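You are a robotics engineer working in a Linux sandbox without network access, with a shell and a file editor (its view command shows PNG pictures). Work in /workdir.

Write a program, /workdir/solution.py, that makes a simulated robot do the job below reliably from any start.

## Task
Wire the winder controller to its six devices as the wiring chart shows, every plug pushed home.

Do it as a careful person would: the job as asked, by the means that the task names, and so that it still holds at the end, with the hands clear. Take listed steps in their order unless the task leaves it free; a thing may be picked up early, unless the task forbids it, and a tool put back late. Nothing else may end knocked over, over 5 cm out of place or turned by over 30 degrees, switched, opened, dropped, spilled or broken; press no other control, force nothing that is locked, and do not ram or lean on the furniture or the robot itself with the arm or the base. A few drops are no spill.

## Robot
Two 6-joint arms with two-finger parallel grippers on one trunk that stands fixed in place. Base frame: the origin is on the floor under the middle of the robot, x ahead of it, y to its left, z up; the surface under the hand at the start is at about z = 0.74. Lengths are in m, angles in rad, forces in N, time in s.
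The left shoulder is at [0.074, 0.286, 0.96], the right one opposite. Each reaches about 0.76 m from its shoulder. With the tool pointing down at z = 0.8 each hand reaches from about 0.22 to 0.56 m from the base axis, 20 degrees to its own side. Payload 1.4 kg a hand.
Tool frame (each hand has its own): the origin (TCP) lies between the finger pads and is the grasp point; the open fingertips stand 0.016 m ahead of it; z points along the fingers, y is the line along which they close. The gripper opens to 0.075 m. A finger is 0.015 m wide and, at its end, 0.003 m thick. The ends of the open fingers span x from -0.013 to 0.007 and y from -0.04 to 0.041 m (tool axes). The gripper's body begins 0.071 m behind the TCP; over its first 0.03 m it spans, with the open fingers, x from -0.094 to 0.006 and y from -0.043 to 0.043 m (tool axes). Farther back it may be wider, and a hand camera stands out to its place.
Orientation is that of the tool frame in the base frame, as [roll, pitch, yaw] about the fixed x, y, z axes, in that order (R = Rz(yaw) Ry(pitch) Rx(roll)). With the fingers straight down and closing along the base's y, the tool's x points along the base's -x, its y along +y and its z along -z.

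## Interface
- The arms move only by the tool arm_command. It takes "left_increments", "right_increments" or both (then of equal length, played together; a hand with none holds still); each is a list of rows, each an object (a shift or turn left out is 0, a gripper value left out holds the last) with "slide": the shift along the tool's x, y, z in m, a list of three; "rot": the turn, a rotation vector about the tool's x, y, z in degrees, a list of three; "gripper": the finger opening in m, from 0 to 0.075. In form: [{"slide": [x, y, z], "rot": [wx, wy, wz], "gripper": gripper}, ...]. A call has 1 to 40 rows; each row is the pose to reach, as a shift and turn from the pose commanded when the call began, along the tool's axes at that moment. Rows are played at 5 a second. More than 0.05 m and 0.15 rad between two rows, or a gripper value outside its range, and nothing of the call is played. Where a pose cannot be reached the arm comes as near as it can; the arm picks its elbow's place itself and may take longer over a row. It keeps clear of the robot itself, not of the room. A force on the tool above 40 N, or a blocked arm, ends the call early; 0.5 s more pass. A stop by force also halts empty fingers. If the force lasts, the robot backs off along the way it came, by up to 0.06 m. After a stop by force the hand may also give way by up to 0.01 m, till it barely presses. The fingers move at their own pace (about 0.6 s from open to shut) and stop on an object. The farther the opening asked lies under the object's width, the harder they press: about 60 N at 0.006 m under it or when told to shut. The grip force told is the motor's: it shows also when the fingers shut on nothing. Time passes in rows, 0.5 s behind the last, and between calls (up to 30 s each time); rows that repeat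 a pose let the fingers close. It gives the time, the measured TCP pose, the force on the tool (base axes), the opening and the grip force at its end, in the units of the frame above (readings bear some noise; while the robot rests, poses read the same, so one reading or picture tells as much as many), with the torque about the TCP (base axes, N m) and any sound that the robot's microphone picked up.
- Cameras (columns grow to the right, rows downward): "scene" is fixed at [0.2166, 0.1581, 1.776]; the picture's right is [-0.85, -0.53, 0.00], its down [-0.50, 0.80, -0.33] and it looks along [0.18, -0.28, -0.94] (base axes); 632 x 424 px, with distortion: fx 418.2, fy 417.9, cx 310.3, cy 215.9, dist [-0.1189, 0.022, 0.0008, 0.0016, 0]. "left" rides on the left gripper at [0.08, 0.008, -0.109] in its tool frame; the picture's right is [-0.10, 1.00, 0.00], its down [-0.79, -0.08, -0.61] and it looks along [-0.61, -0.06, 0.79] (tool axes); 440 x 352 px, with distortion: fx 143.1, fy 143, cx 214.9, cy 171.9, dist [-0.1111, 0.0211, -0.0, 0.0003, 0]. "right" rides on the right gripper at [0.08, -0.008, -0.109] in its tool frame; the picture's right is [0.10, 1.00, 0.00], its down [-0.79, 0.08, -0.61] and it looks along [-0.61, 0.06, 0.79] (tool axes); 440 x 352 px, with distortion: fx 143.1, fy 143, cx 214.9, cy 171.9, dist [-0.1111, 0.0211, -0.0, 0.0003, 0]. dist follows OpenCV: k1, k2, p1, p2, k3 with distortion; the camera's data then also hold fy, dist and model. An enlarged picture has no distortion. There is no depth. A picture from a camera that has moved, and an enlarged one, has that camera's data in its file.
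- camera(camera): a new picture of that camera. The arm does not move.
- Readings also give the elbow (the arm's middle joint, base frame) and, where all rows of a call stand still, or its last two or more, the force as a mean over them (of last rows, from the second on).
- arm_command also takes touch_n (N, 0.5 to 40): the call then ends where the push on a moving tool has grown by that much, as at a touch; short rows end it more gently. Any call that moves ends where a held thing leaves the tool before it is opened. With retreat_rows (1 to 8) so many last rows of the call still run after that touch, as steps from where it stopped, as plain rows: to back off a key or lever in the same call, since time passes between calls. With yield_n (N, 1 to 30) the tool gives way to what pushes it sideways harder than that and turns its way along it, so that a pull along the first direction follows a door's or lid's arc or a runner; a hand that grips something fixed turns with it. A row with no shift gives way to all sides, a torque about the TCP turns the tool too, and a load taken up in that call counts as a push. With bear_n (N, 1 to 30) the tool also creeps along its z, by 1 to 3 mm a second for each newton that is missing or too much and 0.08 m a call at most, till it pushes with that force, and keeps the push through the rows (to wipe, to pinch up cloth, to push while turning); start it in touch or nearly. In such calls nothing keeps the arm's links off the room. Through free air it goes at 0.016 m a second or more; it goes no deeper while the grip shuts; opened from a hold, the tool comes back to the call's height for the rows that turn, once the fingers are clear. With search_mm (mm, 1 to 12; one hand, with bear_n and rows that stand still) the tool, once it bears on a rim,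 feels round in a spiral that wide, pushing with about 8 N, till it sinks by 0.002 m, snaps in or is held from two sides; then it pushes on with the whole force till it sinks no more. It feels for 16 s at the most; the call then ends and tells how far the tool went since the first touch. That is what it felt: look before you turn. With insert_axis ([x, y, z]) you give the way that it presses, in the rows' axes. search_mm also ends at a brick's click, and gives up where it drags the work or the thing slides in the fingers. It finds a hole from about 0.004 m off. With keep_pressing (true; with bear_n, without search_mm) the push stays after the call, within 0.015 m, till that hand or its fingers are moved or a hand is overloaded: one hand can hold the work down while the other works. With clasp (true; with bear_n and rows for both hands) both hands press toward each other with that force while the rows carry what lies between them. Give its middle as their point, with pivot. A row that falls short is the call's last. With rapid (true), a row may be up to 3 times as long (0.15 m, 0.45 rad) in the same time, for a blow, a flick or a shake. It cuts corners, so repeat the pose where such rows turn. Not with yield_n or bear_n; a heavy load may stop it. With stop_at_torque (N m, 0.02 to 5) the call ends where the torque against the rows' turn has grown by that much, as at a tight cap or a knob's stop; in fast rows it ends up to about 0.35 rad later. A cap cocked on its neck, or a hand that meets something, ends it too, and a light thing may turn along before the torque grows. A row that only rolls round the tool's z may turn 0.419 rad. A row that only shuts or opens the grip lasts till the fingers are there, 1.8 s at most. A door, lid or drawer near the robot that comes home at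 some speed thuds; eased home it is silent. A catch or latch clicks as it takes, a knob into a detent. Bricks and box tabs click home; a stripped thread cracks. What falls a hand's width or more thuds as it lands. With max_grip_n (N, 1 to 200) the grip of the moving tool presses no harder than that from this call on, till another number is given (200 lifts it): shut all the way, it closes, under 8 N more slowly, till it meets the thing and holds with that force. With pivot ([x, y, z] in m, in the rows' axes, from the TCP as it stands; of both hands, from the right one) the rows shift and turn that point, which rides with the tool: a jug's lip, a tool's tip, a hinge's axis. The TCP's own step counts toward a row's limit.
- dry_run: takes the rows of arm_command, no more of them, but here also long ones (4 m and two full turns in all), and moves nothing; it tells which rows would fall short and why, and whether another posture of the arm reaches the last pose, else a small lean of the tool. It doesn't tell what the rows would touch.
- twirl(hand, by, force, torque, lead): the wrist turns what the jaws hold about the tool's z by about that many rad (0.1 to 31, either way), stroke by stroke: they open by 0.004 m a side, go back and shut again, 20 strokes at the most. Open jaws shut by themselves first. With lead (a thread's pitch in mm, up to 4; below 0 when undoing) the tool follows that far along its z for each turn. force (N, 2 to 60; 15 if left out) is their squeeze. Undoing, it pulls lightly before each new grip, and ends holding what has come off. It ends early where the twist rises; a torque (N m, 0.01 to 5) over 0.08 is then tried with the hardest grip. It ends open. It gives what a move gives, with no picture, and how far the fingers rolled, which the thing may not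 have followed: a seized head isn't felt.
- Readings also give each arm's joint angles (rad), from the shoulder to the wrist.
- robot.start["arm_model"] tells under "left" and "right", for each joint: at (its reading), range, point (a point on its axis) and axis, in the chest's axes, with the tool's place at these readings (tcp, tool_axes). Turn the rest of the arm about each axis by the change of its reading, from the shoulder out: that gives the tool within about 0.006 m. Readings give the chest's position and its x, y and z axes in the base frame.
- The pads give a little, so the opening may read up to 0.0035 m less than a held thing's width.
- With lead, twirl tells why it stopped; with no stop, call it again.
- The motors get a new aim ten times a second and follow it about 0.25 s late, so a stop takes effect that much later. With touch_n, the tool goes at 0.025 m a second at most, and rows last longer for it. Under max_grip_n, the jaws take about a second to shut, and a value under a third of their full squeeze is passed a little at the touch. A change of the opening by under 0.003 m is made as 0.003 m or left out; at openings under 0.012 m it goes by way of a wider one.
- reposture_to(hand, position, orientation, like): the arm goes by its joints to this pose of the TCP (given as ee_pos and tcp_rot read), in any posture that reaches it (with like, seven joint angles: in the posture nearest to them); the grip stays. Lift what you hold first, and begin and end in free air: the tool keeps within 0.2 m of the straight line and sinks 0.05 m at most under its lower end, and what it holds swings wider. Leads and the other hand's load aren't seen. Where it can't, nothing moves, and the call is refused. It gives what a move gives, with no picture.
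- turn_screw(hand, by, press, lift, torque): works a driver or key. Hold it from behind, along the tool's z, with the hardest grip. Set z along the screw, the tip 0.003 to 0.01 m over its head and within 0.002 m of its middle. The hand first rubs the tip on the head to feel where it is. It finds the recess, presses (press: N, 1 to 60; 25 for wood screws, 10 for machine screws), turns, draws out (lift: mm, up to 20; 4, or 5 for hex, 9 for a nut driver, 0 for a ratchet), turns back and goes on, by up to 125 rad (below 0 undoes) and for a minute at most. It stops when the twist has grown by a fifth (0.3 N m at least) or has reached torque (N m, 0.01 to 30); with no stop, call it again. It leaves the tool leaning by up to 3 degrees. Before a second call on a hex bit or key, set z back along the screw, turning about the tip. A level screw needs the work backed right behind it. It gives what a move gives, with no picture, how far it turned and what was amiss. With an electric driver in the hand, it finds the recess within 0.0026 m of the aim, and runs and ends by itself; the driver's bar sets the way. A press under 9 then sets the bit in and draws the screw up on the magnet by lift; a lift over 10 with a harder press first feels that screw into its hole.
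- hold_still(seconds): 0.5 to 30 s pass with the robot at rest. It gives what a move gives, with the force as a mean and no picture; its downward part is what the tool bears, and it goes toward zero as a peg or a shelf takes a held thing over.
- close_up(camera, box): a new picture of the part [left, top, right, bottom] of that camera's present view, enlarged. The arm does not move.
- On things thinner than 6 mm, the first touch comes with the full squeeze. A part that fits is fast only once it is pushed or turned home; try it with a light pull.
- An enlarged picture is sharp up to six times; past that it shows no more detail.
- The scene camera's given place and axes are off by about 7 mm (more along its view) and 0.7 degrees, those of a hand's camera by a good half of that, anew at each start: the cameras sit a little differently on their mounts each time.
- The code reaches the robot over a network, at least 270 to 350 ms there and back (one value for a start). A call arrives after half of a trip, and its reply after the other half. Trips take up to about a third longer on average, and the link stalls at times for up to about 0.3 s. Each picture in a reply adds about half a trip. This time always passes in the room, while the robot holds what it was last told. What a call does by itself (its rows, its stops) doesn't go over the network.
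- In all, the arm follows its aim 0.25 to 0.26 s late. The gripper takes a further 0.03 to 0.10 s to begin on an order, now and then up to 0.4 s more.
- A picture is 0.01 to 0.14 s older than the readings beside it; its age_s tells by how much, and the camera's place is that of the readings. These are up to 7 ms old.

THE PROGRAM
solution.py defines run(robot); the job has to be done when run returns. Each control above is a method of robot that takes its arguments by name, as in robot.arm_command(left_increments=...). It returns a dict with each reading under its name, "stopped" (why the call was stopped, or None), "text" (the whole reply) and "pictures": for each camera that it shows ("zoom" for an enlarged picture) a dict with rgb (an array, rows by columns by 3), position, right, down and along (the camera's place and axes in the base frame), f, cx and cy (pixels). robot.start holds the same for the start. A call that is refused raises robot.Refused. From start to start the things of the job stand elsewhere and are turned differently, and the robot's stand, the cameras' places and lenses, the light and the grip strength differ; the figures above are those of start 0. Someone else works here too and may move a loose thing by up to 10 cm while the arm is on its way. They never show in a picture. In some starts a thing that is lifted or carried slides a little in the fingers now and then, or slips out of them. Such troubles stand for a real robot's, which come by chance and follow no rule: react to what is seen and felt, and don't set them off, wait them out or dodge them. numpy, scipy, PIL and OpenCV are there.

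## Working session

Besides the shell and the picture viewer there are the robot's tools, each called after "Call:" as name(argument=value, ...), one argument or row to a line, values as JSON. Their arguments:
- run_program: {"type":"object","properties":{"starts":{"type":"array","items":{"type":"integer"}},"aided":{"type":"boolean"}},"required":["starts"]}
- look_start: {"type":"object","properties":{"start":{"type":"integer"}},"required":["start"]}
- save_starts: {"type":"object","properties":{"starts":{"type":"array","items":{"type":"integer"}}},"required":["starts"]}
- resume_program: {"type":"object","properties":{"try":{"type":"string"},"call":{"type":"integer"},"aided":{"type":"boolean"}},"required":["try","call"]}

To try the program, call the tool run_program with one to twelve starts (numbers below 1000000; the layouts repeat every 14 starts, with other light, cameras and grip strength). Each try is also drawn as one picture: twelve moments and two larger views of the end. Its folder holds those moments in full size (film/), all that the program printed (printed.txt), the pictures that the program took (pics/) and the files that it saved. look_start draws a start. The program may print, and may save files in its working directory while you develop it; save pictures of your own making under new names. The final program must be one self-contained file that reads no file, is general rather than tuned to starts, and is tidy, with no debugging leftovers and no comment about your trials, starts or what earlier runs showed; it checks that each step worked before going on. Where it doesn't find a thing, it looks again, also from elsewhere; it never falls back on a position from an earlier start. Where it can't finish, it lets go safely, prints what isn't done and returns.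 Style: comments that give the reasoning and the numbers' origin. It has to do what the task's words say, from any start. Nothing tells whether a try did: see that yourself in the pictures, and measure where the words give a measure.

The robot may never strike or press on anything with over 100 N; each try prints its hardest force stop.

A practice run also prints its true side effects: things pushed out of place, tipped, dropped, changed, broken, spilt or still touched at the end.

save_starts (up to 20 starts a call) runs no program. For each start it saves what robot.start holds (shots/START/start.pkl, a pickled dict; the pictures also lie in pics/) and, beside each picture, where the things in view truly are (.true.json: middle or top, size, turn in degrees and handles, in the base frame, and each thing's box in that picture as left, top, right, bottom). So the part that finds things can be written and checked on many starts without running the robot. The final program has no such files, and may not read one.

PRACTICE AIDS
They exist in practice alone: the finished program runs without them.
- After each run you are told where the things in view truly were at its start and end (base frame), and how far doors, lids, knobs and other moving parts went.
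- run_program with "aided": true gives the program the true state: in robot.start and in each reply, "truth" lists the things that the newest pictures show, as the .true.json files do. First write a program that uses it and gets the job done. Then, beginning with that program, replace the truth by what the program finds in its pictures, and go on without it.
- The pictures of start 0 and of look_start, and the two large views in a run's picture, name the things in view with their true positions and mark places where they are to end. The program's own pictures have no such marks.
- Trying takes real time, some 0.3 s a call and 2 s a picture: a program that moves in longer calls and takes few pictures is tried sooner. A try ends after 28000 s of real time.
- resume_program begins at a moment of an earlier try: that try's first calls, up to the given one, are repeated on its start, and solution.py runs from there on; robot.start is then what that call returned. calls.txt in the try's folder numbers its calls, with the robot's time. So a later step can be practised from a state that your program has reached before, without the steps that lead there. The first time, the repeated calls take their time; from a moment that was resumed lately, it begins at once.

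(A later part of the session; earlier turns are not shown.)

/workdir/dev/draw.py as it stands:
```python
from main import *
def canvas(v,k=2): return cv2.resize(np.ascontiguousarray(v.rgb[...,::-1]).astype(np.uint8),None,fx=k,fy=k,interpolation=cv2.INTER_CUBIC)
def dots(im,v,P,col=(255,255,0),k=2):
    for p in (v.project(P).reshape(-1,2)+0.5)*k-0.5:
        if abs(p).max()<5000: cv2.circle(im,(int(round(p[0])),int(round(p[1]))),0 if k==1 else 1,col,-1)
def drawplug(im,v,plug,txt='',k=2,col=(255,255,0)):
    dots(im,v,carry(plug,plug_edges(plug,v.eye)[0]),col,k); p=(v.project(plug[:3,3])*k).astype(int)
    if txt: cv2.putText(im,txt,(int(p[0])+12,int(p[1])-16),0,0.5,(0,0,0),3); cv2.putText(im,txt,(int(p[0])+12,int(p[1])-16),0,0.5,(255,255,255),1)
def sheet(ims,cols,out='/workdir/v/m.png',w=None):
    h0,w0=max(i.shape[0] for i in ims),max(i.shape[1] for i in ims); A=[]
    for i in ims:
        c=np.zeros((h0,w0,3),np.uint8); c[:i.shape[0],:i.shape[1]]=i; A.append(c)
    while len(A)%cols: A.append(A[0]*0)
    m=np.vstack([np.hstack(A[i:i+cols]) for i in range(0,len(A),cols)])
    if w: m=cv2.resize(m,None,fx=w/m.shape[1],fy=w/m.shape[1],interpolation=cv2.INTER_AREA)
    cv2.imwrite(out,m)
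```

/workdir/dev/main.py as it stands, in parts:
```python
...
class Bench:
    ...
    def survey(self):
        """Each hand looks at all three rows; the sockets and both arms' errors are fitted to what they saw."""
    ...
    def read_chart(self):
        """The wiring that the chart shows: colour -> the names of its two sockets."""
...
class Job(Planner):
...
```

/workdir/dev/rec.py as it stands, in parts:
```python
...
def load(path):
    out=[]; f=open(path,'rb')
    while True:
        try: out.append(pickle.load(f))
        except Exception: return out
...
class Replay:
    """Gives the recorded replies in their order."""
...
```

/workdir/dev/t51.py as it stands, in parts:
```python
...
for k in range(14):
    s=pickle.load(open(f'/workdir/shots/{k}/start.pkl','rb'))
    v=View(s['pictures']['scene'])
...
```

```bash
cd /workdir; cat src/70_hands.py
```

```text
# ---- Handling a lead -----------------------------------------------------------------------
PIN_LENGTH = PIN_TIP - NUT_FRONT
PLUG_WIDTH = 0.0135, 0.0165                        # the 16 mm barrel reads 15; a cord caught beside it adds 2.5
CORD_WIDTH = 0.001, 0.0055                         # the pads give, so the 4.4 mm cord reads less
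IN_HAND_SPREAD = np.array([0.004, 0.0007, 0.002, 0.1, 0.03])     # flat pads leave a plug free in their plane only
TWISTS = np.radians([0, 6, 12, 6, 0, -6, -12, -6])
BEFORE_FACE = -0.008                               # from here the camera sees both the pin and the hole
# Limits of the depth as read: a canted pin wedges at 4 to 6 mm, and one that is short of its catch is 8 mm in.
ON_RIM, WEDGED, HOME = 0.0025, 0.007, 0.0098
BESIDE_HOLE = 0.0045                               # a pin in the hole reads at most 3 mm off its axis
# How far a plug may seem to stand out: half way to one short of its catch, or less if it was not heard to snap in.
MOST_OUT, MOST_OUT_UNHEARD = 0.002, 0.001
HELD_BACK = 0.025                                  # a pull of 8 N holds the hand back this far; a free one errs by 10 mm
# Ways to draw a lead off the controller before it is lifted: distances before the face, and heights over the bench.
# Lifted at the wall, it would jam under the seated plugs; behind it, in the crack under the housing.
OFF_THE_FRONT = (0.2, 0.1), (0.22, 0.3)
OFF_THE_BACK = (-0.2, 0.035), (-0.2, 0.04), (-0.2, 0.045), (-0.13, 0.15), (-0.1, 0.25)


class Push:
    """A held plug on its way into a socket. Depths are those of the pin's tip inside the face.

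    A cant of two degrees jams the pin against any push that the arm can give. The soft wrist tips by
    that much for each 7 mm that its aim lies beyond the pin, so the aim only ever sweeps up from
    behind, while the force comes from winding up the joints. Twisting to and fro frees the rest.
    """

    def __init__(self, arm, socket, held, roll):
        self.arm, self.socket, self.held, self.roll = arm, socket, held, roll
        self.aside = np.zeros(3)                   # how far off the hole's middle the pin is to meet the face

    def tool_at(self, depth, twist=0.0):
        return seat(self.socket) @ back_by(PIN_LENGTH - np.asarray(depth)) @ rolled(self.roll + twist) @ inverse(self.held)

    @property
    def tip(self):
        return carry(inverse(self.socket) @ self.arm.tool @ self.held, PIN_TIP * AHEAD)

    @property
    def depth(self):
        """As the motors read it, which is too deep by 0.4 mm for each newton of push."""
        return self.tip[0]

    def past(self, depth):
        """Whether the pin is that deep in the hole, and has not merely slid along the face."""
        return self.depth > depth and norm(self.tip[1:]) < BESIDE_HOLE

    def bear(self, depths, forces=0.0, twisting=False, aside=0.0, slope=0.0):
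        """Adds rows that aim at these depths and bear along the socket, or on a slope down from it, with these forces."""
        depths, forces = np.broadcast_arrays(depths, forces)
        free = twisting * TWISTS[self.arm.room(self.tool_at(ON_RIM, TWISTS)) > 0.02]
        twists = np.clip(np.resize(TWISTS, len(depths)), free.min(initial=0), free.max(initial=0))
        path = self.arm.solve(shifted(self.tool_at(depths, twists), aside))
        self.arm.add(path, winding=self.arm.winding(path, self.held[:3, 3], np.outer(forces, self.socket[:3, 0] - slope * UP)))

    def enter(self):
        """Takes bearings just before the face till the pin is near the hole, then sets it in with a light push.

        The aim never goes back: joints that reverse would take up their friction, each in its own time.
        """
        for _ in range(4):
            self.bear(np.clip(self.depth, [-0.005, -0.003], 0.0), aside=self.aside)
            self.arm.play()
            STATE(self, "before")  # dbg
            self.arm.take_bearings()
            if norm((self.tip - self.aside @ self.socket[:3, :3])[1:]) < BESIDE_HOLE:
                break
        self.bear(np.clip(self.depth, [-0.0005, 0.0015, 0.0015], 0.0015), aside=self.aside)
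        self.bear(np.linspace(0.001, 0.003, 9), np.minimum(np.arange(3, 12), 8), twisting=True, aside=self.aside)

    def drive(self, depth):
        """Pushes on from a depth, ever harder; tells whether the plug was heard to snap in."""
        for force, least in ((24, ON_RIM), (29, WEDGED), (33, HOME)):      # the robot stops at 40 N
            end = np.clip(depth + 0.002, 0.01, PIN_LENGTH)
            self.bear(np.linspace(depth, end, 13), force * np.minimum(np.linspace(0.45, 1.4, 13), 1), twisting=True)
            self.bear([end, end], [10, 3])         # eased off, the depth reads true
            self.arm.play()
            STATE(self, f"drive {force}")  # dbg
            if "snap" in self.arm.heard or not self.past(least):
                break
            depth = self.depth - 0.002
        # A pin that slid away over the face will slide the same way again: from farther back, that takes it over the hole.
        if self.depth < ON_RIM:
            self.aside -= 0.0015 * self.socket[:3, 1:3] @ unit(self.tip[1:])
        return "snap" in self.arm.heard

    def withdraw(self, forces=(2, 6, 12), slope=0.0):
        """Draws the pin out, pulling harder as long as it sticks; tells whether it came."""
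        for force in forces:
            self.bear([self.depth - 0.003], np.linspace(0, -force, 9), twisting=True, slope=slope)
            self.arm.play()
            STATE(self, f"pull {force}")  # dbg
            if self.depth < -0.002:
                return True
        return False


class Hands(Bench):
    """Taking, laying and plugging in. Each of these checks itself, and raises Trouble if it didn't work."""

    def pinch(self, arm, tool, grasp, narrow, widths, up=UP):
        """Goes down to a grasp's pose and shuts the fingers."""
        # The fingers narrow while their tips are still above any cord that lies alongside, so as not to catch it.
        above = shifted(tool, max(0.0, grasp.depth - 0.001) * up)
        arm.follow([shifted(tool, 0.02 * up), above, above], grasp.opening, step=0.01)
        arm.play()
        short = (arm.tool - above)[:3, 3] @ up
        if short < 0.005:
            arm.grip(narrow)
            arm.follow([shifted(tool, -0.001 * up)] * 3)
            arm.grip(0.0)
            arm.play()
        print("  down", np.round((arm.tool - tool)[:3, 3] * 1000, 1), f"short {short * 1000:.1f} width {arm.width * 1000:.1f}", arm.hitch or "")  # dbg
        if not widths[0] < arm.width < widths[1]:
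            DEBUG(arm.look(tool[:3, 3], 2), "bad grip")  # dbg
            self.let_go(arm, up)
            raise Trouble("the fingers were held up" if short >= 0.005 else "the fingers shut on the wrong thing")

    def take_plug(self, arm, colour, plug, grasp):
        """Picks a plug up and gives its frame in the tool's."""
        self.travel(arm, shifted(plug @ grasp.take, HOVER), 0.045)
        view = arm.look(plug[:3, 3], 3.5)
        self.note_plugs(view)
        DEBUG(view, "hover", plug=(view.plugs[colour] or [plug])[0])  # dbg
        near = [other for other in view.plugs[colour] if alike(plug, other)]
        if not near:
            raise Trouble(f"the {colour} plug is no longer where it was seen")
        print("  plug", np.round(near[0][:3, 3] * 1000, 1), "moved", np.round((near[0] - plug)[:3, 3] * 1000, 1))  # dbg
        self.pinch(arm, near[0] @ grasp.take, grasp, 2 * BARREL_RADIUS + 0.002, PLUG_WIDTH)
        arm.follow([shifted(arm.end, HOVER)], step=0.02)
        self.lying[colour] = [other for other in self.lying[colour] if other is not near[0]]
        return inverse(grasp.hold)

    def take_cord(self, arm, colour, stretch, grasp):
        """Picks a cord up at a straight stretch."""
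        self.travel(arm, shifted(stretch @ grasp.take, HOVER), 0.045)
        view = arm.look(stretch[:3, 3], 2.5)
        DEBUG(view, "cord", plug=stretch)  # dbg
        # A cord that is draped over another is higher than was assumed, and so was seen some way off its place.
        points = cord_points(view, colour, self.hidden(view))
        seen = straight_stretch(points, min(points, key=lambda point: norm(point - stretch[:3, 3]), default=stretch[:3, 3]))
        if seen is None or gap(seen, stretch)[0] > 0.03 or abs(seen[:3, 0] @ stretch[:3, 0]) < 0.9:
            raise Trouble(f"the {colour} cord is no longer where it was seen")
        self.pinch(arm, shifted(stretch, seen[:3, 3] - stretch[:3, 3]) @ grasp.take, grasp, 0.013, CORD_WIDTH)
        arm.follow([shifted(arm.end, HOVER)], step=0.02)

    @staticmethod
    def held_plug(view, colour, held):
        """How a plug truly lies in the fingers: its frame in the tool's, and the share of its edges that bear this out."""
        if view.width < PLUG_WIDTH[0]:
            raise Trouble(f"the {colour} plug slipped out of the fingers")
        expected = view.tool @ held
        plug, share = fit_plug(view, expected, expected, IN_HAND_SPREAD)
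        if share < 0.75:                           # it may have slid or tipped, farther than a fit reaches
            slides = np.array(list(itertools.product(np.arange(-0.016, 0.0161, 0.002), [0], np.arange(-0.008, 0.0081, 0.002))))
            plugs = (expected @ pose(turn(ACROSS, np.radians(np.arange(-60, 61, 6)))[:, None], slides)).reshape(-1, 4, 4)
            starts = plugs[np.argsort(-plug_likeness(view, colour, plugs))[:24:3]]
            other, more = max((fit_plug(view, start, start, IN_HAND_SPREAD) for start in starts), key=lambda fit: fit[1])
            if more > max(0.7, share + 0.1):
                plug, share = other, more
            print(f"  other fit {more:.2f}")  # dbg
        moved = inverse(expected) @ plug  # dbg
        print("  in hand", np.round(moved[:3, 3] * 1000, 1), np.round(np.degrees(turn_vector(moved[:3, :3])), 1), f"{share:.2f}", view.width)  # dbg
        return inverse(view.tool) @ plug, share

    @staticmethod
    def let_go(arm, way):
        """Opens the fingers with no load on them, and draws the hand back."""
        arm.follow([arm.end] * 2)
        arm.grip(0.028)
        arm.follow([shifted(arm.end, 0.045 * way)], step=0.02)

    def put_down(self, arm, held, plug, tether=None):
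        """Lays the held plug on the bench and lets go of it."""
        tool = plug @ inverse(held)
        self.travel(arm, shifted(tool, HOVER), held=held, tether=tether)
        arm.follow([shifted(tool, 0.002 * UP)], step=0.015)
        self.let_go(arm, UP)
        arm.arrive()

    def move_lead(self, arm, tool, held, step):
        """Takes a held lead as near to a pose as the arm allows; a pose that has no room is left out."""
        tool, cost = eased(arm, tool)
        print("  lay", np.round(tool[:3, 3], 3), f"{cost:.1f}") if cost else None  # dbg
        if cost < 50 and self.fixed().clearance(tool, hand_points(arm, arm.width)) > 0.01:
            self.travel(arm, tool, held=held, step=step)

    def draw_out(self, arm, colour, length, top, held):
        """Lifts a lead out from under other cords till it hangs, and on to the top pose. One that is caught is
        slackened and pulled from elsewhere, and in the end put back."""
        start, to_controller = arm.end, inverse(self.cell.row_frame("controller"))
        beyond, side, _ = carry(to_controller, start[:3, 3])
        cord = carry(to_controller, self.cords[colour])
        at_wall = ((cord[:, 0] > -0.06) & (np.abs(cord[:, 1]) < 0.22)).any()
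        way = OFF_THE_BACK if beyond > 0.04 else OFF_THE_FRONT
        pulls = [(way if at_wall or beyond > 0.04 else (), side), (way, side + math.copysign(0.12, side)), (OFF_THE_FRONT, -side / 2)]
        # A plugged-in lead that spans this one rides up on its far plug, and slips off within 0.17 m.
        clear = 0.17 if self.seated else 0.05
        for way, side in pulls:
            tool = start
            for back, height in way:
                tool = pose(start[:3, :3], flat(self.before_controller(back, side)) + (BENCH_Z + min(height, length)) * UP)
                self.move_lead(arm, tool, held, 0.025)
                if arm.hitch and arm.play():       # a stop has left the command unsure, and here the lead is slack again
                    arm.take_bearings()
            for tool, step in ((hoisted(arm, tool, tool[:3, 3], length, clear), 0.04), (top, 0.025)):
                self.move_lead(arm, tool, held, step)
                aim = arm.end
                free = arm.play() and gap(arm.tool, aim)[0] < HELD_BACK
                print("  hoist", np.round(aim[:3, 3], 3), np.round((arm.tool - aim)[:3, 3] * 1000), arm.force, arm.width, arm.hitch or "")  # dbg
                if not free:
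                    break
            else:
                return arm.take_bearings()
        self.travel(arm, start, held=held)
        arm.follow([shifted(start, -0.6 * HOVER)])
        self.let_go(arm, UP)
        arm.arrive()
        raise Caught(f"the {colour} lead is caught")

    def lay(self, arm, colour, length, spot, end, held):
        """Draws a lead out, and lays it down on top of the others.

        The plug at that length from the hand touches down on the spot; the hand ends at the end pose.
        """
        top = hoisted(arm, end, spot, length)
        self.draw_out(arm, colour, length, top, held)
        # The hand comes down in an arc round the spot, with the lead nearly taut: slack would topple the plug any way round.
        away, radius = flat(end[:3, 3] - spot), 0.92 * length
        out = 0.7 * min(radius, norm(away))
        halfway = flat(spot) + out * unit(away) + (BENCH_Z + math.sqrt(radius ** 2 - out ** 2)) * UP
        self.move_lead(arm, shifted(top, -0.035 * UP), held, 0.015)
        self.move_lead(arm, pose(between(top, end, 0.5)[:3, :3], halfway), held, 0.035)
        self.travel(arm, end, held=held, step=0.03)

    def insert(self, arm, colour, name, held, tether):
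        """Pushes the held plug home and lets go of it."""
        push = Push(arm, self.socket(name), held, push_cost(arm, self.socket(name), inverse(held), self.fixed())[1])
        self.travel(arm, push.tool_at(PIN_LENGTH - LEAD_IN), held=held, tether=tether)
        for _ in range(4):
            arm.follow([push.tool_at(BEFORE_FACE)], step=0.0125)
            view = arm.look(push.socket[:3, 3], 4)
            if gap(view.tool, push.tool_at(BEFORE_FACE))[0] > HELD_BACK + 0.01:
                raise Caught(f"the {colour} lead does not reach its socket")
            push.held, share = self.held_plug(view, colour, push.held)
            seen, score = fit_socket(view, name[0], push.socket, view.tool @ push.held)
            print("  socket", np.round((inverse(push.socket) @ seen)[:3, 3] * 1000, 1), f"{score:.2f}", "depth", round(push.depth * 1000, 1))  # dbg
            DEBUG(view, "near", plug=view.tool @ push.held, socket=seen)  # dbg
            if score > 0.7:
                push.socket = seen
            elif share < 0.6:
                raise Trouble(f"the {colour} plug has shifted in the fingers")
            home = push.tool_at(PIN_LENGTH)
            if min(arm.room(home), self.fixed().clearance(home, hand_points(arm, arm.width))) < 0:
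                raise Trouble(f"the {colour} plug cannot be pushed home as it is held")
            # After a large correction the pin's place is looked at once more.
            if gap(view.tool, push.tool_at(BEFORE_FACE))[1] > rad(6):
                continue
            push.enter()
            snapped = push.drive(0.001)
            if snapped or push.past(HOME) or not push.withdraw():
                self.seated[name] = colour
                if not snapped:
                    self.unsure[name] = MOST_OUT_UNHEARD
                return self.leave(push)
            # With a run-up, every joint has taken up its friction by the time of the next look.
            arm.follow([push.tool_at(-0.024)], step=0.01)
        raise Trouble(f"the {colour} plug did not go home")

    def leave(self, push):
        """Takes the load off a plug that is in its socket, and lets go of it."""
        push.bear([min(push.depth + 0.001, PIN_LENGTH)])
        self.let_go(push.arm, -push.arm.end[:3, 2])

    def take_seated(self, arm, name, grasp, out):
        """Takes hold of a plug that stands so far out of its socket."""
        roll = push_cost(arm, self.socket(name), grasp.hold, self.fixed())[1]
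        plug = seat(self.socket(name)) @ back_by(out)
        up = (plug @ rolled(roll))[:3, 2]
        self.travel(arm, shifted(plug @ rolled(roll) @ grasp.hold, 0.04 * up), 0.045)
        view = arm.look(plug[:3, 3], 3.5)
        seen, score = fit_socket(view, name[0], self.socket(name), plug)
        DEBUG(view, "again", plug=plug, socket=seen)  # dbg
        socket = seen if score > 0.7 else self.socket(name)
        plug = seat(socket) @ back_by(out) @ rolled(roll)
        self.pinch(arm, plug @ grasp.hold, grasp, 2 * BARREL_RADIUS + 0.002, PLUG_WIDTH, up)
        return Push(arm, socket, inverse(arm.tool) @ plug, roll)

    def push_again(self, arm, name, grasp, out):
        push = self.take_seated(arm, name, grasp, out)
        push.drive(PIN_LENGTH - out - 0.002)
        self.leave(push)

    def unplug(self, arm, name, grasp):
        """Pulls a plug out of its socket and gives its frame in the tool's."""
        self.unsure[name] = MOST_OUT
        push = self.take_seated(arm, name, grasp, 0.0)
        # Set free, the wound-up wrist swings back by 5 mm a newton and a third as far down: hence small steps, and upward.
        if not push.withdraw((16, 19, 22, 25, 28, 32), slope=0.35):
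            self.leave(push)
            raise Trouble(f"the {self.seated[name]} plug did not come out")
        del self.seated[name], self.unsure[name]
        arm.follow([shifted(push.tool_at(PIN_LENGTH - LEAD_IN), 0.03 * UP)], step=0.015)
        if arm.play():
            arm.take_bearings()
        return push.held
```

```bash
cd /workdir; cat dev/showv.py; ls dev; ls runs/034_start103; grep -n "view" runs/034_start103/log.txt | head -30
```

```text
import sys,pickle; sys.path.insert(0,'/workdir/dev')
from draw import *
BGR=dict(red=(80,80,255),orange=(0,160,255),yellow=(0,255,255),blue=(255,180,80),purple=(255,80,255),white=(255,255,255))
def mk(rec):
    tag,rgb,cam,tool,f,c,w,k=rec
    v=View.__new__(View); v.rgb=rgb.astype(np.float32); v.camera,v.tool,v.f,v.centre,v.width,v.dist=cam,tool,f,c,w,np.zeros(5); return tag,v,k
def show(recs,cols=3,w=1600,out='/workdir/v/m.png'):
    ims=[]
    for r in recs:
        tag,v,k=mk(r); im=canvas(v)
        if 'plug' in k: drawplug(im,v,k['plug'])
        if 'socket' in k:
            for r_ in (0.0056,0.0094,0.0132,0.0177): dots(im,v,carry(k['socket'],surface(0,r_,CIRCLE)),(255,0,255))
        for c,P in k.get('cords',{}).items():
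            if len(P):
                G=P.copy(); G[:,2]=BENCH_Z; dots(im,v,G[P[:,2]>RAISED_Z],BGR[c]); dots(im,v,P,(0,0,0))
        for c,L in k.get('lying',{}).items():
            for p in L: drawplug(im,v,p,c[0])
        for p in k.get('crossings',[]): cv2.circle(im,tuple(int(x) for x in v.project(p)*2),25,(0,0,255),2)
        cv2.putText(im,tag,(5,25),0,0.9,(255,255,0),2); ims.append(im)
    sheet(ims,cols,out,w)
if __name__=='__main__':
    import rec; V=rec.load(sys.argv[1]); a=sys.argv[2:]; V=[(f'{i} '+v[0],*v[1:]) for i,v in enumerate(V)]
    sel=a[1] if len(a)>1 else ':'
    V=V[slice(*[int(x) if x else None for x in sel.split(':')])] if ':' in sel else [V[int(x)] for x in sel.split(',')] if sel[0].isdigit() else [v for v in V if sel in v[0]]
    if len(a)>2: V=V[slice(*[int(x) if x else None for x in a[2].split(':')])]
    show(V,int(a[0]) if a else 3,w=int(a[3]) if len(a)>3 else 1600)
__pycache__
build.sh
calls.py
ck.py
devrun.py
draw.py
exp.py
exp30.py
exp31.py
exp_head.py
final.py
full.py
lg.sh
lib0.py
main.py
mont.py
old.py
rec.py
rings0.py
showv.py
t1.py
t10.py
t11.py
t12.py
t13.py
t14.py
t15.py
t16.py
t17.py
t18.py
t19.py
t2.py
t20.py
t21.py
t22.py
t23.py
t24.py
t25.py
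t26.py
t3.py
t30.py
t31.py
t32.py
t33.py
t34.py
t4.py
t40.py
t41.py
t42.py
t43.py
t44.py
t45.py
t46.py
t47.py
t48.py
t49.py
t5.py
t50.py
t51.py
t52.py
t53.py
t54.py
t55.py
t56.py
t6.py
t60.py
t61.py
t62.py
t63.py
t64.py
t65.py
t66.py
t67.py
t68.py
t69.py
t7.py
t70.py
t71.py
t72.py
t73.py
t74.py
t75.py
t8.py
t9.py
truth.py
calls.pkl
calls.txt
end.ck
film
film.png
log.txt
pics
printed.txt
s0.ck
solution.py
views.pkl
2:    [view 0 chart]
3:    [view 1 chart]
4:    [view 2 chart]
5:    [view 3 chart]
6:    [view 4 chart]
7:    [view 5 chart]
9:    [view 6 chart]
13:    [view 7 chart]
14:    [view 8 chart]
15:    [view 9 chart]
16:    [view 10 chart]
17:    [view 11 chart]
18:    [view 12 chart]
20:    [view 13 chart]
24:    [view 14 chart]
25:    [view 15 chart]
26:    [view 16 chart]
27:    [view 17 chart]
28:    [view 18 chart]
29:    [view 19 chart]
31:    [view 20 chart]
```

```bash
cd /workdir; cat dev/t63.py; cat dev/rec.py; cat dev/full.py | head -60; cat src/35_cell.py
```

```text
from devrun import *
import main
main.DEBUG=lambda *a,**k:None
run=sys.argv[1]
R=rec.Replay(f'/workdir/runs/{run}/calls.pkl',0)
J=Job(R); J.survey()
C=J.cell
ims=[]
for arm in J.arms:
    print(arm.side,'error/spread',np.round((arm.error-USUAL_ERROR)/ERROR_SPREAD,1))
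    if arm in C.apexes:
        ap,rays=C.apexes[arm]; print(' apex',np.round((unit(carry(inverse(arm.camera_in_tool),ap))-rays)/0.001,1).tolist())
    for view,row,k,middle,normal in C.sightings(arm,True):
        local=inverse(view.camera)@C.sockets(row)[k]
        miss=local[:3,3]-middle*(1+C.rows[row][3]); s=unit(middle)
        print('  view',C.views.index(view),row,k,'across',np.round((miss-s*dot(s,miss))*1000,1),'along',round(dot(s,miss)*1000,1),'normal',np.round(np.degrees(np.cross(local[:3,0],normal)),1))
for i,v in enumerate(C.views):
    im=v.rgb.astype(np.uint8)[...,::-1].copy()
    for row,m,n in v.rings:
        p=v.project(carry(v.camera,m)); cv2.circle(im,tuple(int(x) for x in p),3,(0,0,255),-1)
    im=cv2.resize(im,(440,352)); cv2.putText(im,f'{i} {v.arm.side}',(5,20),0,0.6,(0,255,255),2); ims.append(im)
while len(ims)%4: ims.append(0*ims[0])
cv2.imwrite('/workdir/v/m.png',np.vstack([np.hstack(ims[i:i+4]) for i in range(0,len(ims),4)]))
import pickle,sys,time,zlib
class Rec:
    """Records every call and reply."""
    def __init__(s,robot,name='calls.pkl'):
        s._r=robot; s.start=robot.start; s.Refused=robot.Refused; s.n=0; s._f=open(name,'wb'); pickle.dump(('start',{},robot.start,0),s._f)
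    def __getattr__(s,k):
        if k.startswith('__'): raise AttributeError(k)
        def f(**kw):
            t=time.time(); r=getattr(s._r,k)(**kw); s.n+=1
            pickle.dump((k,kw,r,time.time()-t),s._f); s._f.flush(); return r
        return f
def load(path):
    out=[]; f=open(path,'rb')
    while True:
        try: out.append(pickle.load(f))
        except Exception: return out
def quiet():
    sys.stdout=open('log.txt','w',buffering=1)
class Replay:
    """Gives the recorded replies in their order."""
    class Refused(Exception): pass
    def __init__(s,path,n=0):
        s._c=load(path); s.start=s._c[0][2]; s.n=n
    def __getattr__(s,k):
        if k.startswith('_'): raise AttributeError(k)
        def f(**kw):
            s.n+=1; assert s._c[s.n][0]==k,(s.n,k,s._c[s.n][0]); return s._c[s.n][2]
        return f
import sys
sys.path.insert(0,'/workdir/dev')
from devrun import *
def run(robot):
    robot=rec.Rec(robot); rec.quiet()
    J=Job(robot); J.work(); ck.save(J,'end')
    print('wiring right' if J.wiring==WIRING else ('WIRING WRONG',J.wiring))
def find_apexes(views):
    """Lines of sight to the two fingertips, from pictures of them before different backgrounds."""
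    view = views[0]
    light = np.max([cv2.GaussianBlur(other.rgb.max(2), (0, 0), 0.8) for other in views], 0)
    apexes = carry(view.tool, finger_apexes(view.width))
    millimetre = 0.001 / view.pixel_size(apexes[0])
    # The fingers are the dark things that come in from the picture's lower edge.
    finger, background = np.percentile(light, [5, 60])
    dark = cv2.morphologyEx((light < finger + 0.25 * (background - finger)).astype(np.uint8), cv2.MORPH_OPEN,
                            np.ones((3, 3)))
    labels = cv2.connectedComponents(dark)[1]
    rows, columns = np.nonzero(np.isin(labels, labels[-1]) & (dark > 0))
    pixels = []
    for column, row in view.project(apexes):
        near = np.hypot(columns - column, rows - row) < 15 * millimetre
        if not near.any():
            return None
        end = near & (rows < rows[near].min() + 1.5 * millimetre)
        pixels.append([columns[end].mean(), rows[near].min() - 0.5])
    return view.rays(pixels)


class Cell:
    """The twelve sockets, fitted together with both arms' errors to all rings seen.

    A row of sockets is a straight level line, given by its middle's x and y and its inward heading, and by
    how much blur changes its rings' size.
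    """

    def __init__(self, arms):
        self.arms = arms
        self.rows, self.views, self.apexes = {}, [], {}

    def row_frame(self, row):
        x, y, heading, _ = self.rows[row]
        return pose(turn(UP, heading), [x, y, SOCKET_Z])

    def sockets(self, row):
        """Socket frames (x inward) from left to right, as one faces them."""
        places = ((ROW_COUNT[row] - 1) / 2 - np.arange(ROW_COUNT[row])) * ROW_PITCH[row]
        return self.row_frame(row) @ pose(np.eye(3), np.outer(places, ACROSS))

    def add(self, view):
        """Takes in the rings of a view; tells the rows that it shows whole."""
        view.rings, whole = find_rings(view), []
        for row, count in ROW_COUNT.items():
            rings = [ring for ring in view.rings if ring[0] == row]
            if len(rings) == count:
                whole.append(row)
                middle, normal = np.mean([ring[1:] for ring in rings], 0)
                self.rows.setdefault(row, [*carry(view.camera, middle)[:2], heading_of(view.camera[:3, :3] @ normal), 0])
        self.views.append(view)
        return whole

    def sightings(self, arm, partial):
        """(view, row, socket, middle, normal) for each ring whose socket is certain."""
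        found = []
        for view in (view for view in self.views if view.arm is arm):
            for row in self.rows:
                sockets = self.sockets(row)
                rings = sorted((ring for ring in view.rings if ring[0] == row),
                               key=lambda ring: -carry(view.camera, ring[1]) @ sockets[0, :3, 1])
                for k, (_, middle, normal) in enumerate(rings):
                    distances = norm(sockets[:, :3, 3] - carry(view.camera, middle))
                    if len(rings) == len(sockets):
                        found.append((view, row, k, middle, normal))
                    elif partial and distances.min() < 0.02:
                        found.append((view, row, distances.argmin(), middle, normal))
        return found

    def misfits(self, numbers, seen):
        """Takes the numbers on. The unit is a usual misfit: 0.5 mm across the line of sight, 2 mm along it, 2 degrees."""
        *errors, rows = np.split(numbers, len(USUAL_ERROR) * np.arange(1, len(self.arms) + 1))
        self.rows = dict(zip(self.rows, rows.reshape(-1, 4)))
        for arm, error in zip(self.arms, errors):
            arm.take_error(error)
        frames = {row: self.sockets(row) for row in self.rows}
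        parts = [(error - USUAL_ERROR) / ERROR_SPREAD for error in errors]
        parts.append(np.array([row[3] for row in self.rows.values()]) / 0.01)
        for arm, (*state, rows, sockets, middles, normals) in seen.items():
            cameras = arm.corrected(*state) @ arm.mount_error
            local = inverse(cameras) @ [frames[row][k] for row, k in zip(rows, sockets)]
            miss, sight = local[:, :3, 3] - middles * [[1 + self.rows[row][3]] for row in rows], unit(middles)
            parts += [(miss - 0.75 * sight * dot(sight, miss)[:, None]) / 0.0005, np.cross(local[:, :3, 0], normals) / rad(2)]
        for arm, (apexes, rays) in self.apexes.items():
            parts.append((unit(carry(inverse(arm.camera_in_tool), apexes)) - rays) / 0.001)
        return np.concatenate([part.ravel() for part in parts])

    def fit(self):
        """Whole rows first, as they need no calibration to be told apart; then all rings. Gives the rms misfit."""
        for partial in (False, True):
            seen = {arm: [np.array(column) for column in zip(*((*view.state, *rest) for view, *rest in found))]
                    for arm in self.arms if (found := self.sightings(arm, partial))}
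            numbers = fit_numbers(lambda numbers: self.misfits(numbers, seen),
                                  np.concatenate([*(arm.error for arm in self.arms), *self.rows.values()]), 5)
            misfits = self.misfits(numbers, seen)
            for view in self.views:
                view.arm.place(view)
        return float(np.sqrt(np.mean(misfits ** 2)))
```

```bash
cd /workdir/dev; cat > t76.py <<'EOF'
from devrun import *
import main
main.DEBUG=lambda *a,**k:None
run=sys.argv[1]
R=rec.Replay(f'/workdir/runs/{run}/calls.pkl',0)
J=Job(R); J.survey()
lines=[]
orig=main.text_line
def tl(grey):
    r=orig(grey); lines.append((grey,r)); return r
main.text_line=tl
try: print(J.read_chart())
except Trouble as e: print(e)
print(len(lines))
ims=[]
for g,r in lines[:90]:
    a=cv2.resize(np.clip(g,0,255).astype(np.uint8),(240,100)); b=cv2.resize(np.clip(r[0]/max(r[0].max(),1e-6)*255,0,255).astype(np.uint8),(240,24))
    im=np.vstack([a,b]); cv2.putText(im,f'{len(ims)} {r[1]:.1f}',(2,14),0,0.45,255,1); ims.append(im)
while len(ims)%7: ims.append(0*ims[0])
cv2.imwrite('/workdir/v/m.png',np.vstack([np.hstack(ims[i:i+7]) for i in range(0,len(ims),7)]))
EOF
python t76.py 034_start103
```

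```text
survey: misfit 0.56 {'controller': [0.524, -0.057, -0.003, -0.006], 'right': [0.376, -0.398, -1.577, -0.005], 'left': [0.38, 0.284, 1.58, -0.004]}
chart ['yellow', 'orange', 'purple', 'white', 'blue', 'red'] [-0.4   0.91  0.95  0.95  0.86  0.78] 0.5
chart ['yellow', 'orange', 'purple', 'white', 'blue', 'red'] [-0.4   0.91  0.95  0.95  0.86  0.78] 0.5
the wiring chart could not be read
22
```

View /workdir/v/m.png

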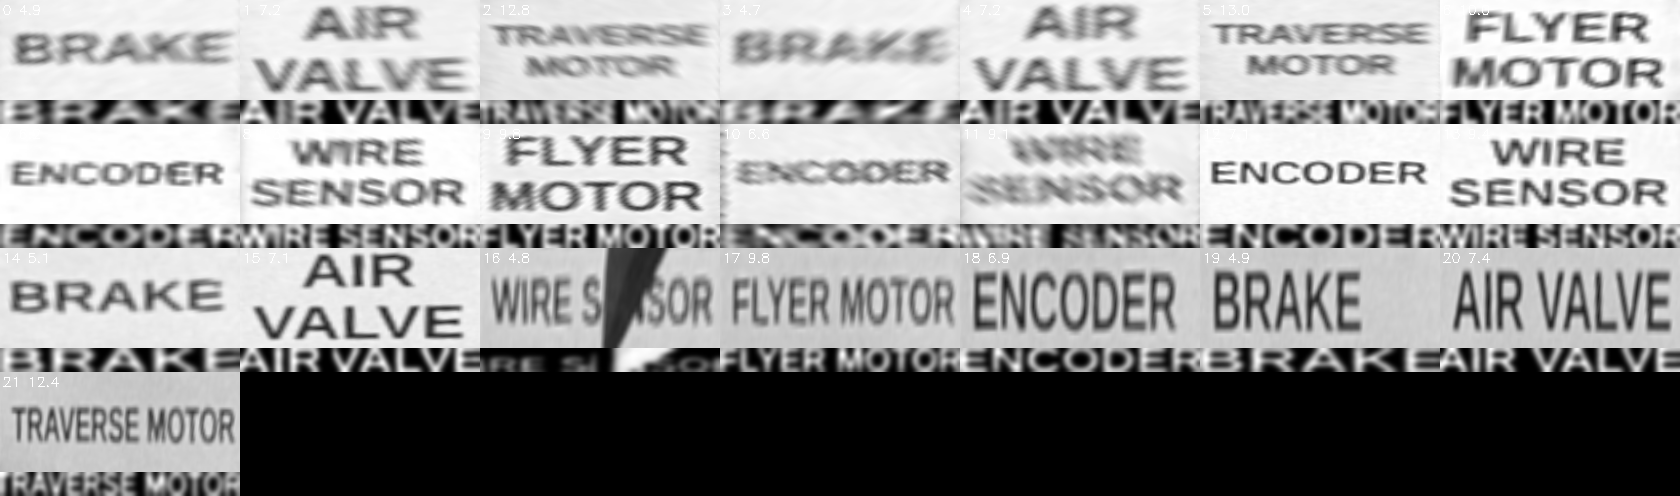

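```bash
cd /workdir; python dev/showv.py runs/034_start103/views.pkl 4 0:7
```

```text
(no output)
```

View /workdir/v/m.png

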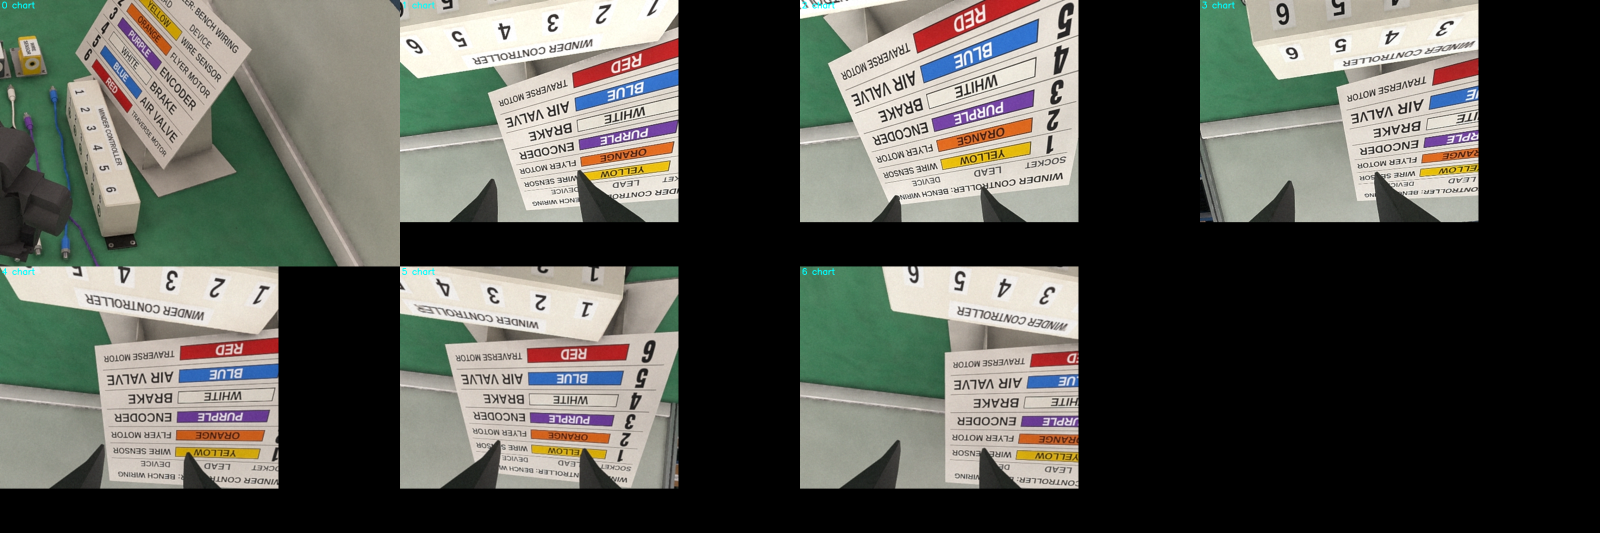

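```bash
cd /workdir; ls shots/5 shots/5/pics; python - <<'EOF'
import json,glob
for k in range(14):
    f=glob.glob(f'/workdir/shots/{k}/pics/*scene*.true.json')[0]
    T=json.load(open(f))
    T=T if isinstance(T,list) else T.get('things',T)
    if k==5: print(json.dumps(T)[:3000])
    print(k,[(t['name'],t.get('middle',t.get('top')),t.get('size'),t.get('turn')) for t in T if 'chart' in t['name'] or 'controller' in t['name'] and 'socket' not in t['name']])
EOF
```

```text
shots/5:
pics
start.pkl

shots/5/pics:
000_left.json
000_left.png
000_left.true.json
000_right.json
000_right.png
000_right.true.json
000_scene.json
000_scene.png
000_scene.true.json
0 []
1 []
2 []
3 []
4 []
[{"name": "orange lead", "centre": [0.28, 0.02, 0.743], "corners": [[0.29, -0.187, 0.748], [0.29, -0.187, 0.748], [0.27, 0.227, 0.748], [0.27, 0.227, 0.748]], "top_z": 0.748, "box": [280, 233, 365, 304]}, {"name": "orange plug", "centre": [0.269, 0.254, 0.748], "size": [0.017, 0.017, 0.056], "yaw": 3.0, "tilt": 91, "foot_top_z": [0.74, 0.757], "box": [265, 303, 281, 316]}, {"name": "orange plug", "centre": [0.291, -0.214, 0.748], "size": [0.017, 0.017, 0.056], "yaw": -177.0, "tilt": 91, "foot_top_z": [0.74, 0.757], "box": [364, 224, 376, 234]}, {"name": "purple lead", "centre": [0.453, -0.11, 0.743], "corners": [[0.494, -0.312, 0.748], [0.494, -0.312, 0.748], [0.429, 0.094, 0.748], [0.429, 0.094, 0.748]], "top_z": 0.748, "box": [275, 236, 305, 256]}, {"name": "purple plug", "centre": [0.428, 0.121, 0.748], "size": [0.017, 0.017, 0.056], "yaw": 3.0, "tilt": 91, "foot_top_z": [0.74, 0.757], "box": [262, 254, 276, 265]}, {"name": "purple plug", "centre": [0.498, -0.338, 0.748], "size": [0.017, 0.017, 0.056], "yaw": -173.0, "tilt": 91, "foot_top_z": [0.74, 0.757], "box": [342, 184, 352, 192]}, {"name":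 "yellow lead", "centre": [0.339, -0.013, 0.743], "corners": [[0.342, -0.219, 0.748], [0.342, -0.219, 0.748], [0.336, 0.194, 0.748], [0.336, 0.194, 0.748]], "top_z": 0.748, "box": [273, 221, 359, 286]}, {"name": "yellow plug", "centre": [0.336, 0.221, 0.748], "size": [0.017, 0.017, 0.056], "yaw": 1.0, "tilt": 91, "foot_top_z": [0.74, 0.757], "box": [258, 285, 273, 298]}, {"name": "yellow plug", "centre": [0.342, -0.246, 0.748], "size": [0.017, 0.017, 0.056], "yaw": -179.0, "tilt": 91, "foot_top_z": [0.74, 0.757], "box": [358, 213, 369, 223]}, {"name": "red lead", "centre": [0.239, -0.089, 0.743], "corners": [[0.233, -0.296, 0.748], [0.233, -0.296, 0.748], [0.245, 0.118, 0.748], [0.245, 0.118, 0.748]], "top_z": 0.748, "box": [329, 225, 397, 278]}, {"name": "red plug", "centre": [0.245, 0.145, 0.748], "size": [0.017, 0.017, 0.056], "yaw": -2.0, "tilt": 91, "foot_top_z": [0.74, 0.757]}, {"name": "red plug", "centre": [0.232, -0.323, 0.748], "size": [0.017, 0.017, 0.056], "yaw": 178.0, "tilt": 91, "foot_top_z": [0.74, 0.757], "box": [397, 217, 408, 226]}, {"name": "blue lead", "centre": [0.482, -0.027, 0.744], "corners": [[0.447, -0.23, 0.749], [0.502, 0.179, 0.748], [0.502, 0.179, 0.748], [0.447, -0.23, 0.749]], "top_z": 0.749, "box": [241, 223, 301, 258]}, {"name": "blue plug", "centre": [0.503, 0.206, 0.748], "size": [0.017, 0.017, 0.056], "yaw": -4.0, "tilt": 91, "foot_top_z": [0.74, 0.757], "box": [225, 256, 241, 267]}, {"name": "blue plug", "centre": [0.442, -0.257, 0.749], "size": [0.017, 0.017, 0.056], "yaw": 169.0, "tilt": 89, "foot_top_z": [0.74, 0.757], "box": [339, 201, 350, 208]}, {"name": "white lead", "centre": [0.396, -0.006, 0.743], "corners": [[0.388, -0.213, 0.748], [0.388, -0.213, 0.748], [0.403, 0.2, 0.748], [0.403, 0.2, 0.748]], "top_z": 0.748, "box": [257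, 217, 347, 277]}]
5 []
6 []
7 []
8 []
9 []
10 []
11 []
12 []
13 []
```

View /workdir/runs/034_start103/film.png

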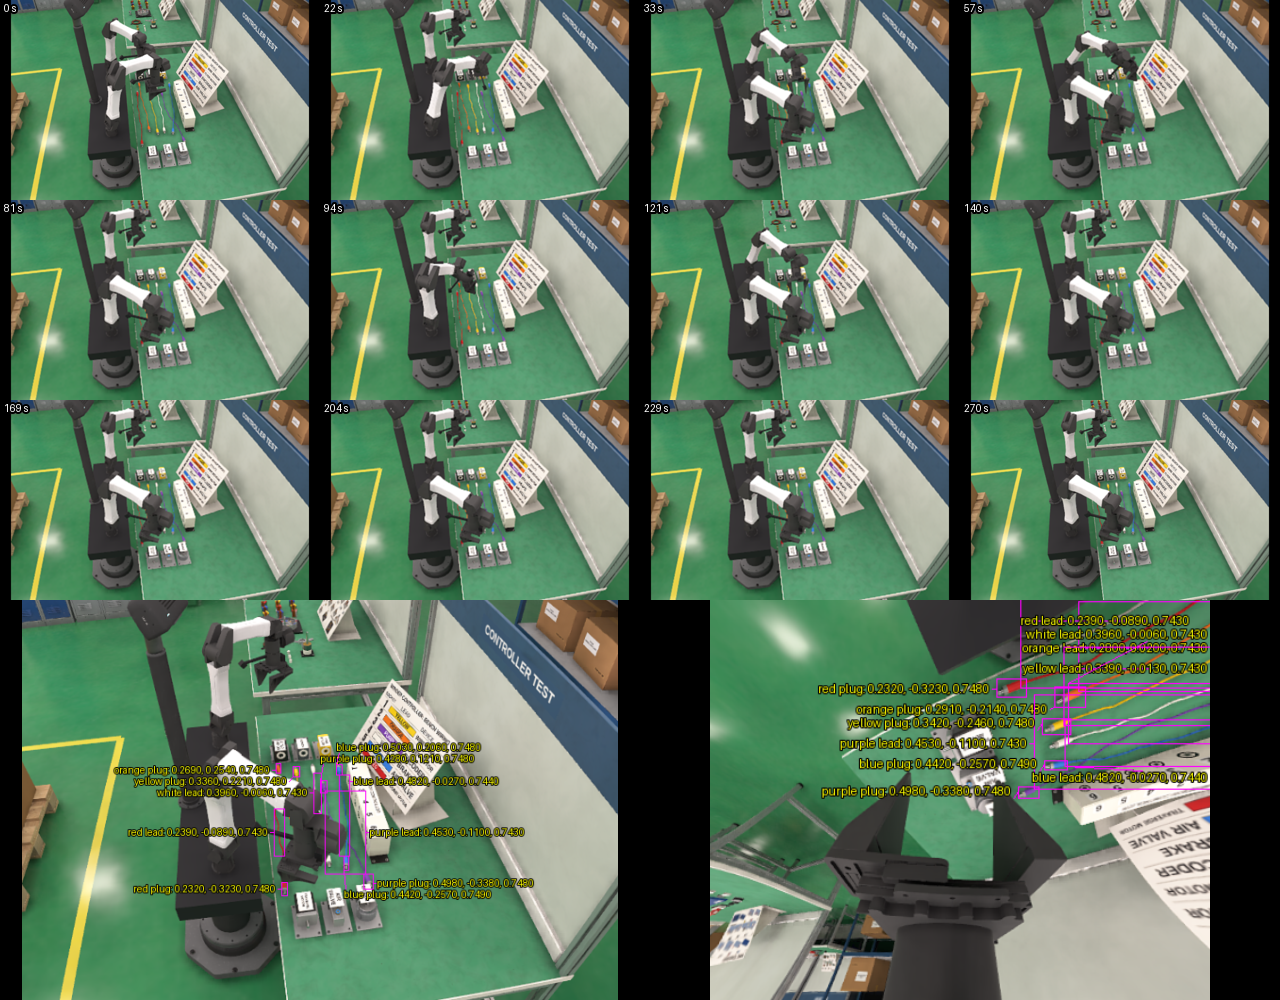

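```bash
cd /workdir/dev; cat devrun.py; cat draw.py | head -40; cat > t77.py <<'EOF'
from devrun import *
import pickle
ims=[]
for k in range(14):
    S=pickle.load(open(f'/workdir/shots/{k}/start.pkl','rb'))
    im=S['pictures']['scene']['rgb'][...,::-1].copy()
    im=im[40:330,120:440]
    im=cv2.resize(im,None,fx=1.2,fy=1.2); cv2.putText(im,str(k),(5,20),0,0.7,(0,255,255),2); ims.append(im)
while len(ims)%5: ims.append(0*ims[0])
cv2.imwrite('/workdir/v/m.png',np.vstack([np.hstack(ims[i:i+5]) for i in range(0,len(ims),5)]))
EOF
python t77.py
```

```text
import sys
sys.path.insert(0,'/workdir/dev')
import main
from main import *
import rec,pickle,ck
np.set_printoptions(precision=4,suppress=True,linewidth=250)
_f=[None]; _n=[0]; _last=[None]
def DEBUG(v,tag,**k):
    if _f[0] is None: _f[0]=open('views.pkl','wb')
    pickle.dump((tag,v.rgb.astype(np.uint8),v.camera,getattr(v,'tool',np.eye(4)),v.f,v.centre,getattr(v,'width',0),k),_f[0]); _f[0].flush()
    if tag in ('bad grip','top','chart','inspect'): print(f'    [view {_n[0]} {tag}]')
    _n[0]+=1
def STATE(p,tag):
    arm=p.arm; P=inverse(p.socket)@arm.tool@p.held@rolled(-p.roll)
    print(f"  {tag}: tip",np.round(carry(P,PIN_TIP*AHEAD)*1000,1),"rot",np.round(np.degrees(turn_vector(P[:3,:3])),1),"F",np.round(arm.force@p.socket[:3,:3],1),arm.heard,(arm.hitch or "")[:70])
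_k=[0]
def CHECKPOINT(J):
    if _last[0]==J.robot.n: return
    _last[0]=J.robot.n; ck.save(J,f's{_k[0]}'); _k[0]+=1
main.DEBUG=DEBUG; main.STATE=STATE; main.CHECKPOINT=CHECKPOINT
CH={'yellow':(0,'left',2),'orange':(1,'left',0),'purple':(2,'left',1),'white':(3,'right',0),'blue':(4,'right',1),'red':(5,'right',2)}
WIRING={c:(('controller',k),(row,j)) for c,(k,row,j) in CH.items()}
def fresh(J):
    from collections import Counter
    for k,v in dict(stalls=0,tried_ends=[],caught=set(),cords={},wiring=WIRING,pushes={},misses=[],setbacks=Counter(),unsure={},crossings=np.zeros((0,3))).items():
        if not hasattr(J,k): setattr(J,k,v)
    return J
from main import *
def canvas(v,k=2): return cv2.resize(np.ascontiguousarray(v.rgb[...,::-1]).astype(np.uint8),None,fx=k,fy=k,interpolation=cv2.INTER_CUBIC)
def dots(im,v,P,col=(255,255,0),k=2):
    for p in (v.project(P).reshape(-1,2)+0.5)*k-0.5:
        if abs(p).max()<5000: cv2.circle(im,(int(round(p[0])),int(round(p[1]))),0 if k==1 else 1,col,-1)
def drawplug(im,v,plug,txt='',k=2,col=(255,255,0)):
    dots(im,v,carry(plug,plug_edges(plug,v.eye)[0]),col,k); p=(v.project(plug[:3,3])*k).astype(int)
    if txt: cv2.putText(im,txt,(int(p[0])+12,int(p[1])-16),0,0.5,(0,0,0),3); cv2.putText(im,txt,(int(p[0])+12,int(p[1])-16),0,0.5,(255,255,255),1)
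def sheet(ims,cols,out='/workdir/v/m.png',w=None):
    h0,w0=max(i.shape[0] for i in ims),max(i.shape[1] for i in ims); A=[]
    for i in ims:
        c=np.zeros((h0,w0,3),np.uint8); c[:i.shape[0],:i.shape[1]]=i; A.append(c)
    while len(A)%cols: A.append(A[0]*0)
    m=np.vstack([np.hstack(A[i:i+cols]) for i in range(0,len(A),cols)])
    if w: m=cv2.resize(m,None,fx=w/m.shape[1],fy=w/m.shape[1],interpolation=cv2.INTER_AREA)
    cv2.imwrite(out,m)
```

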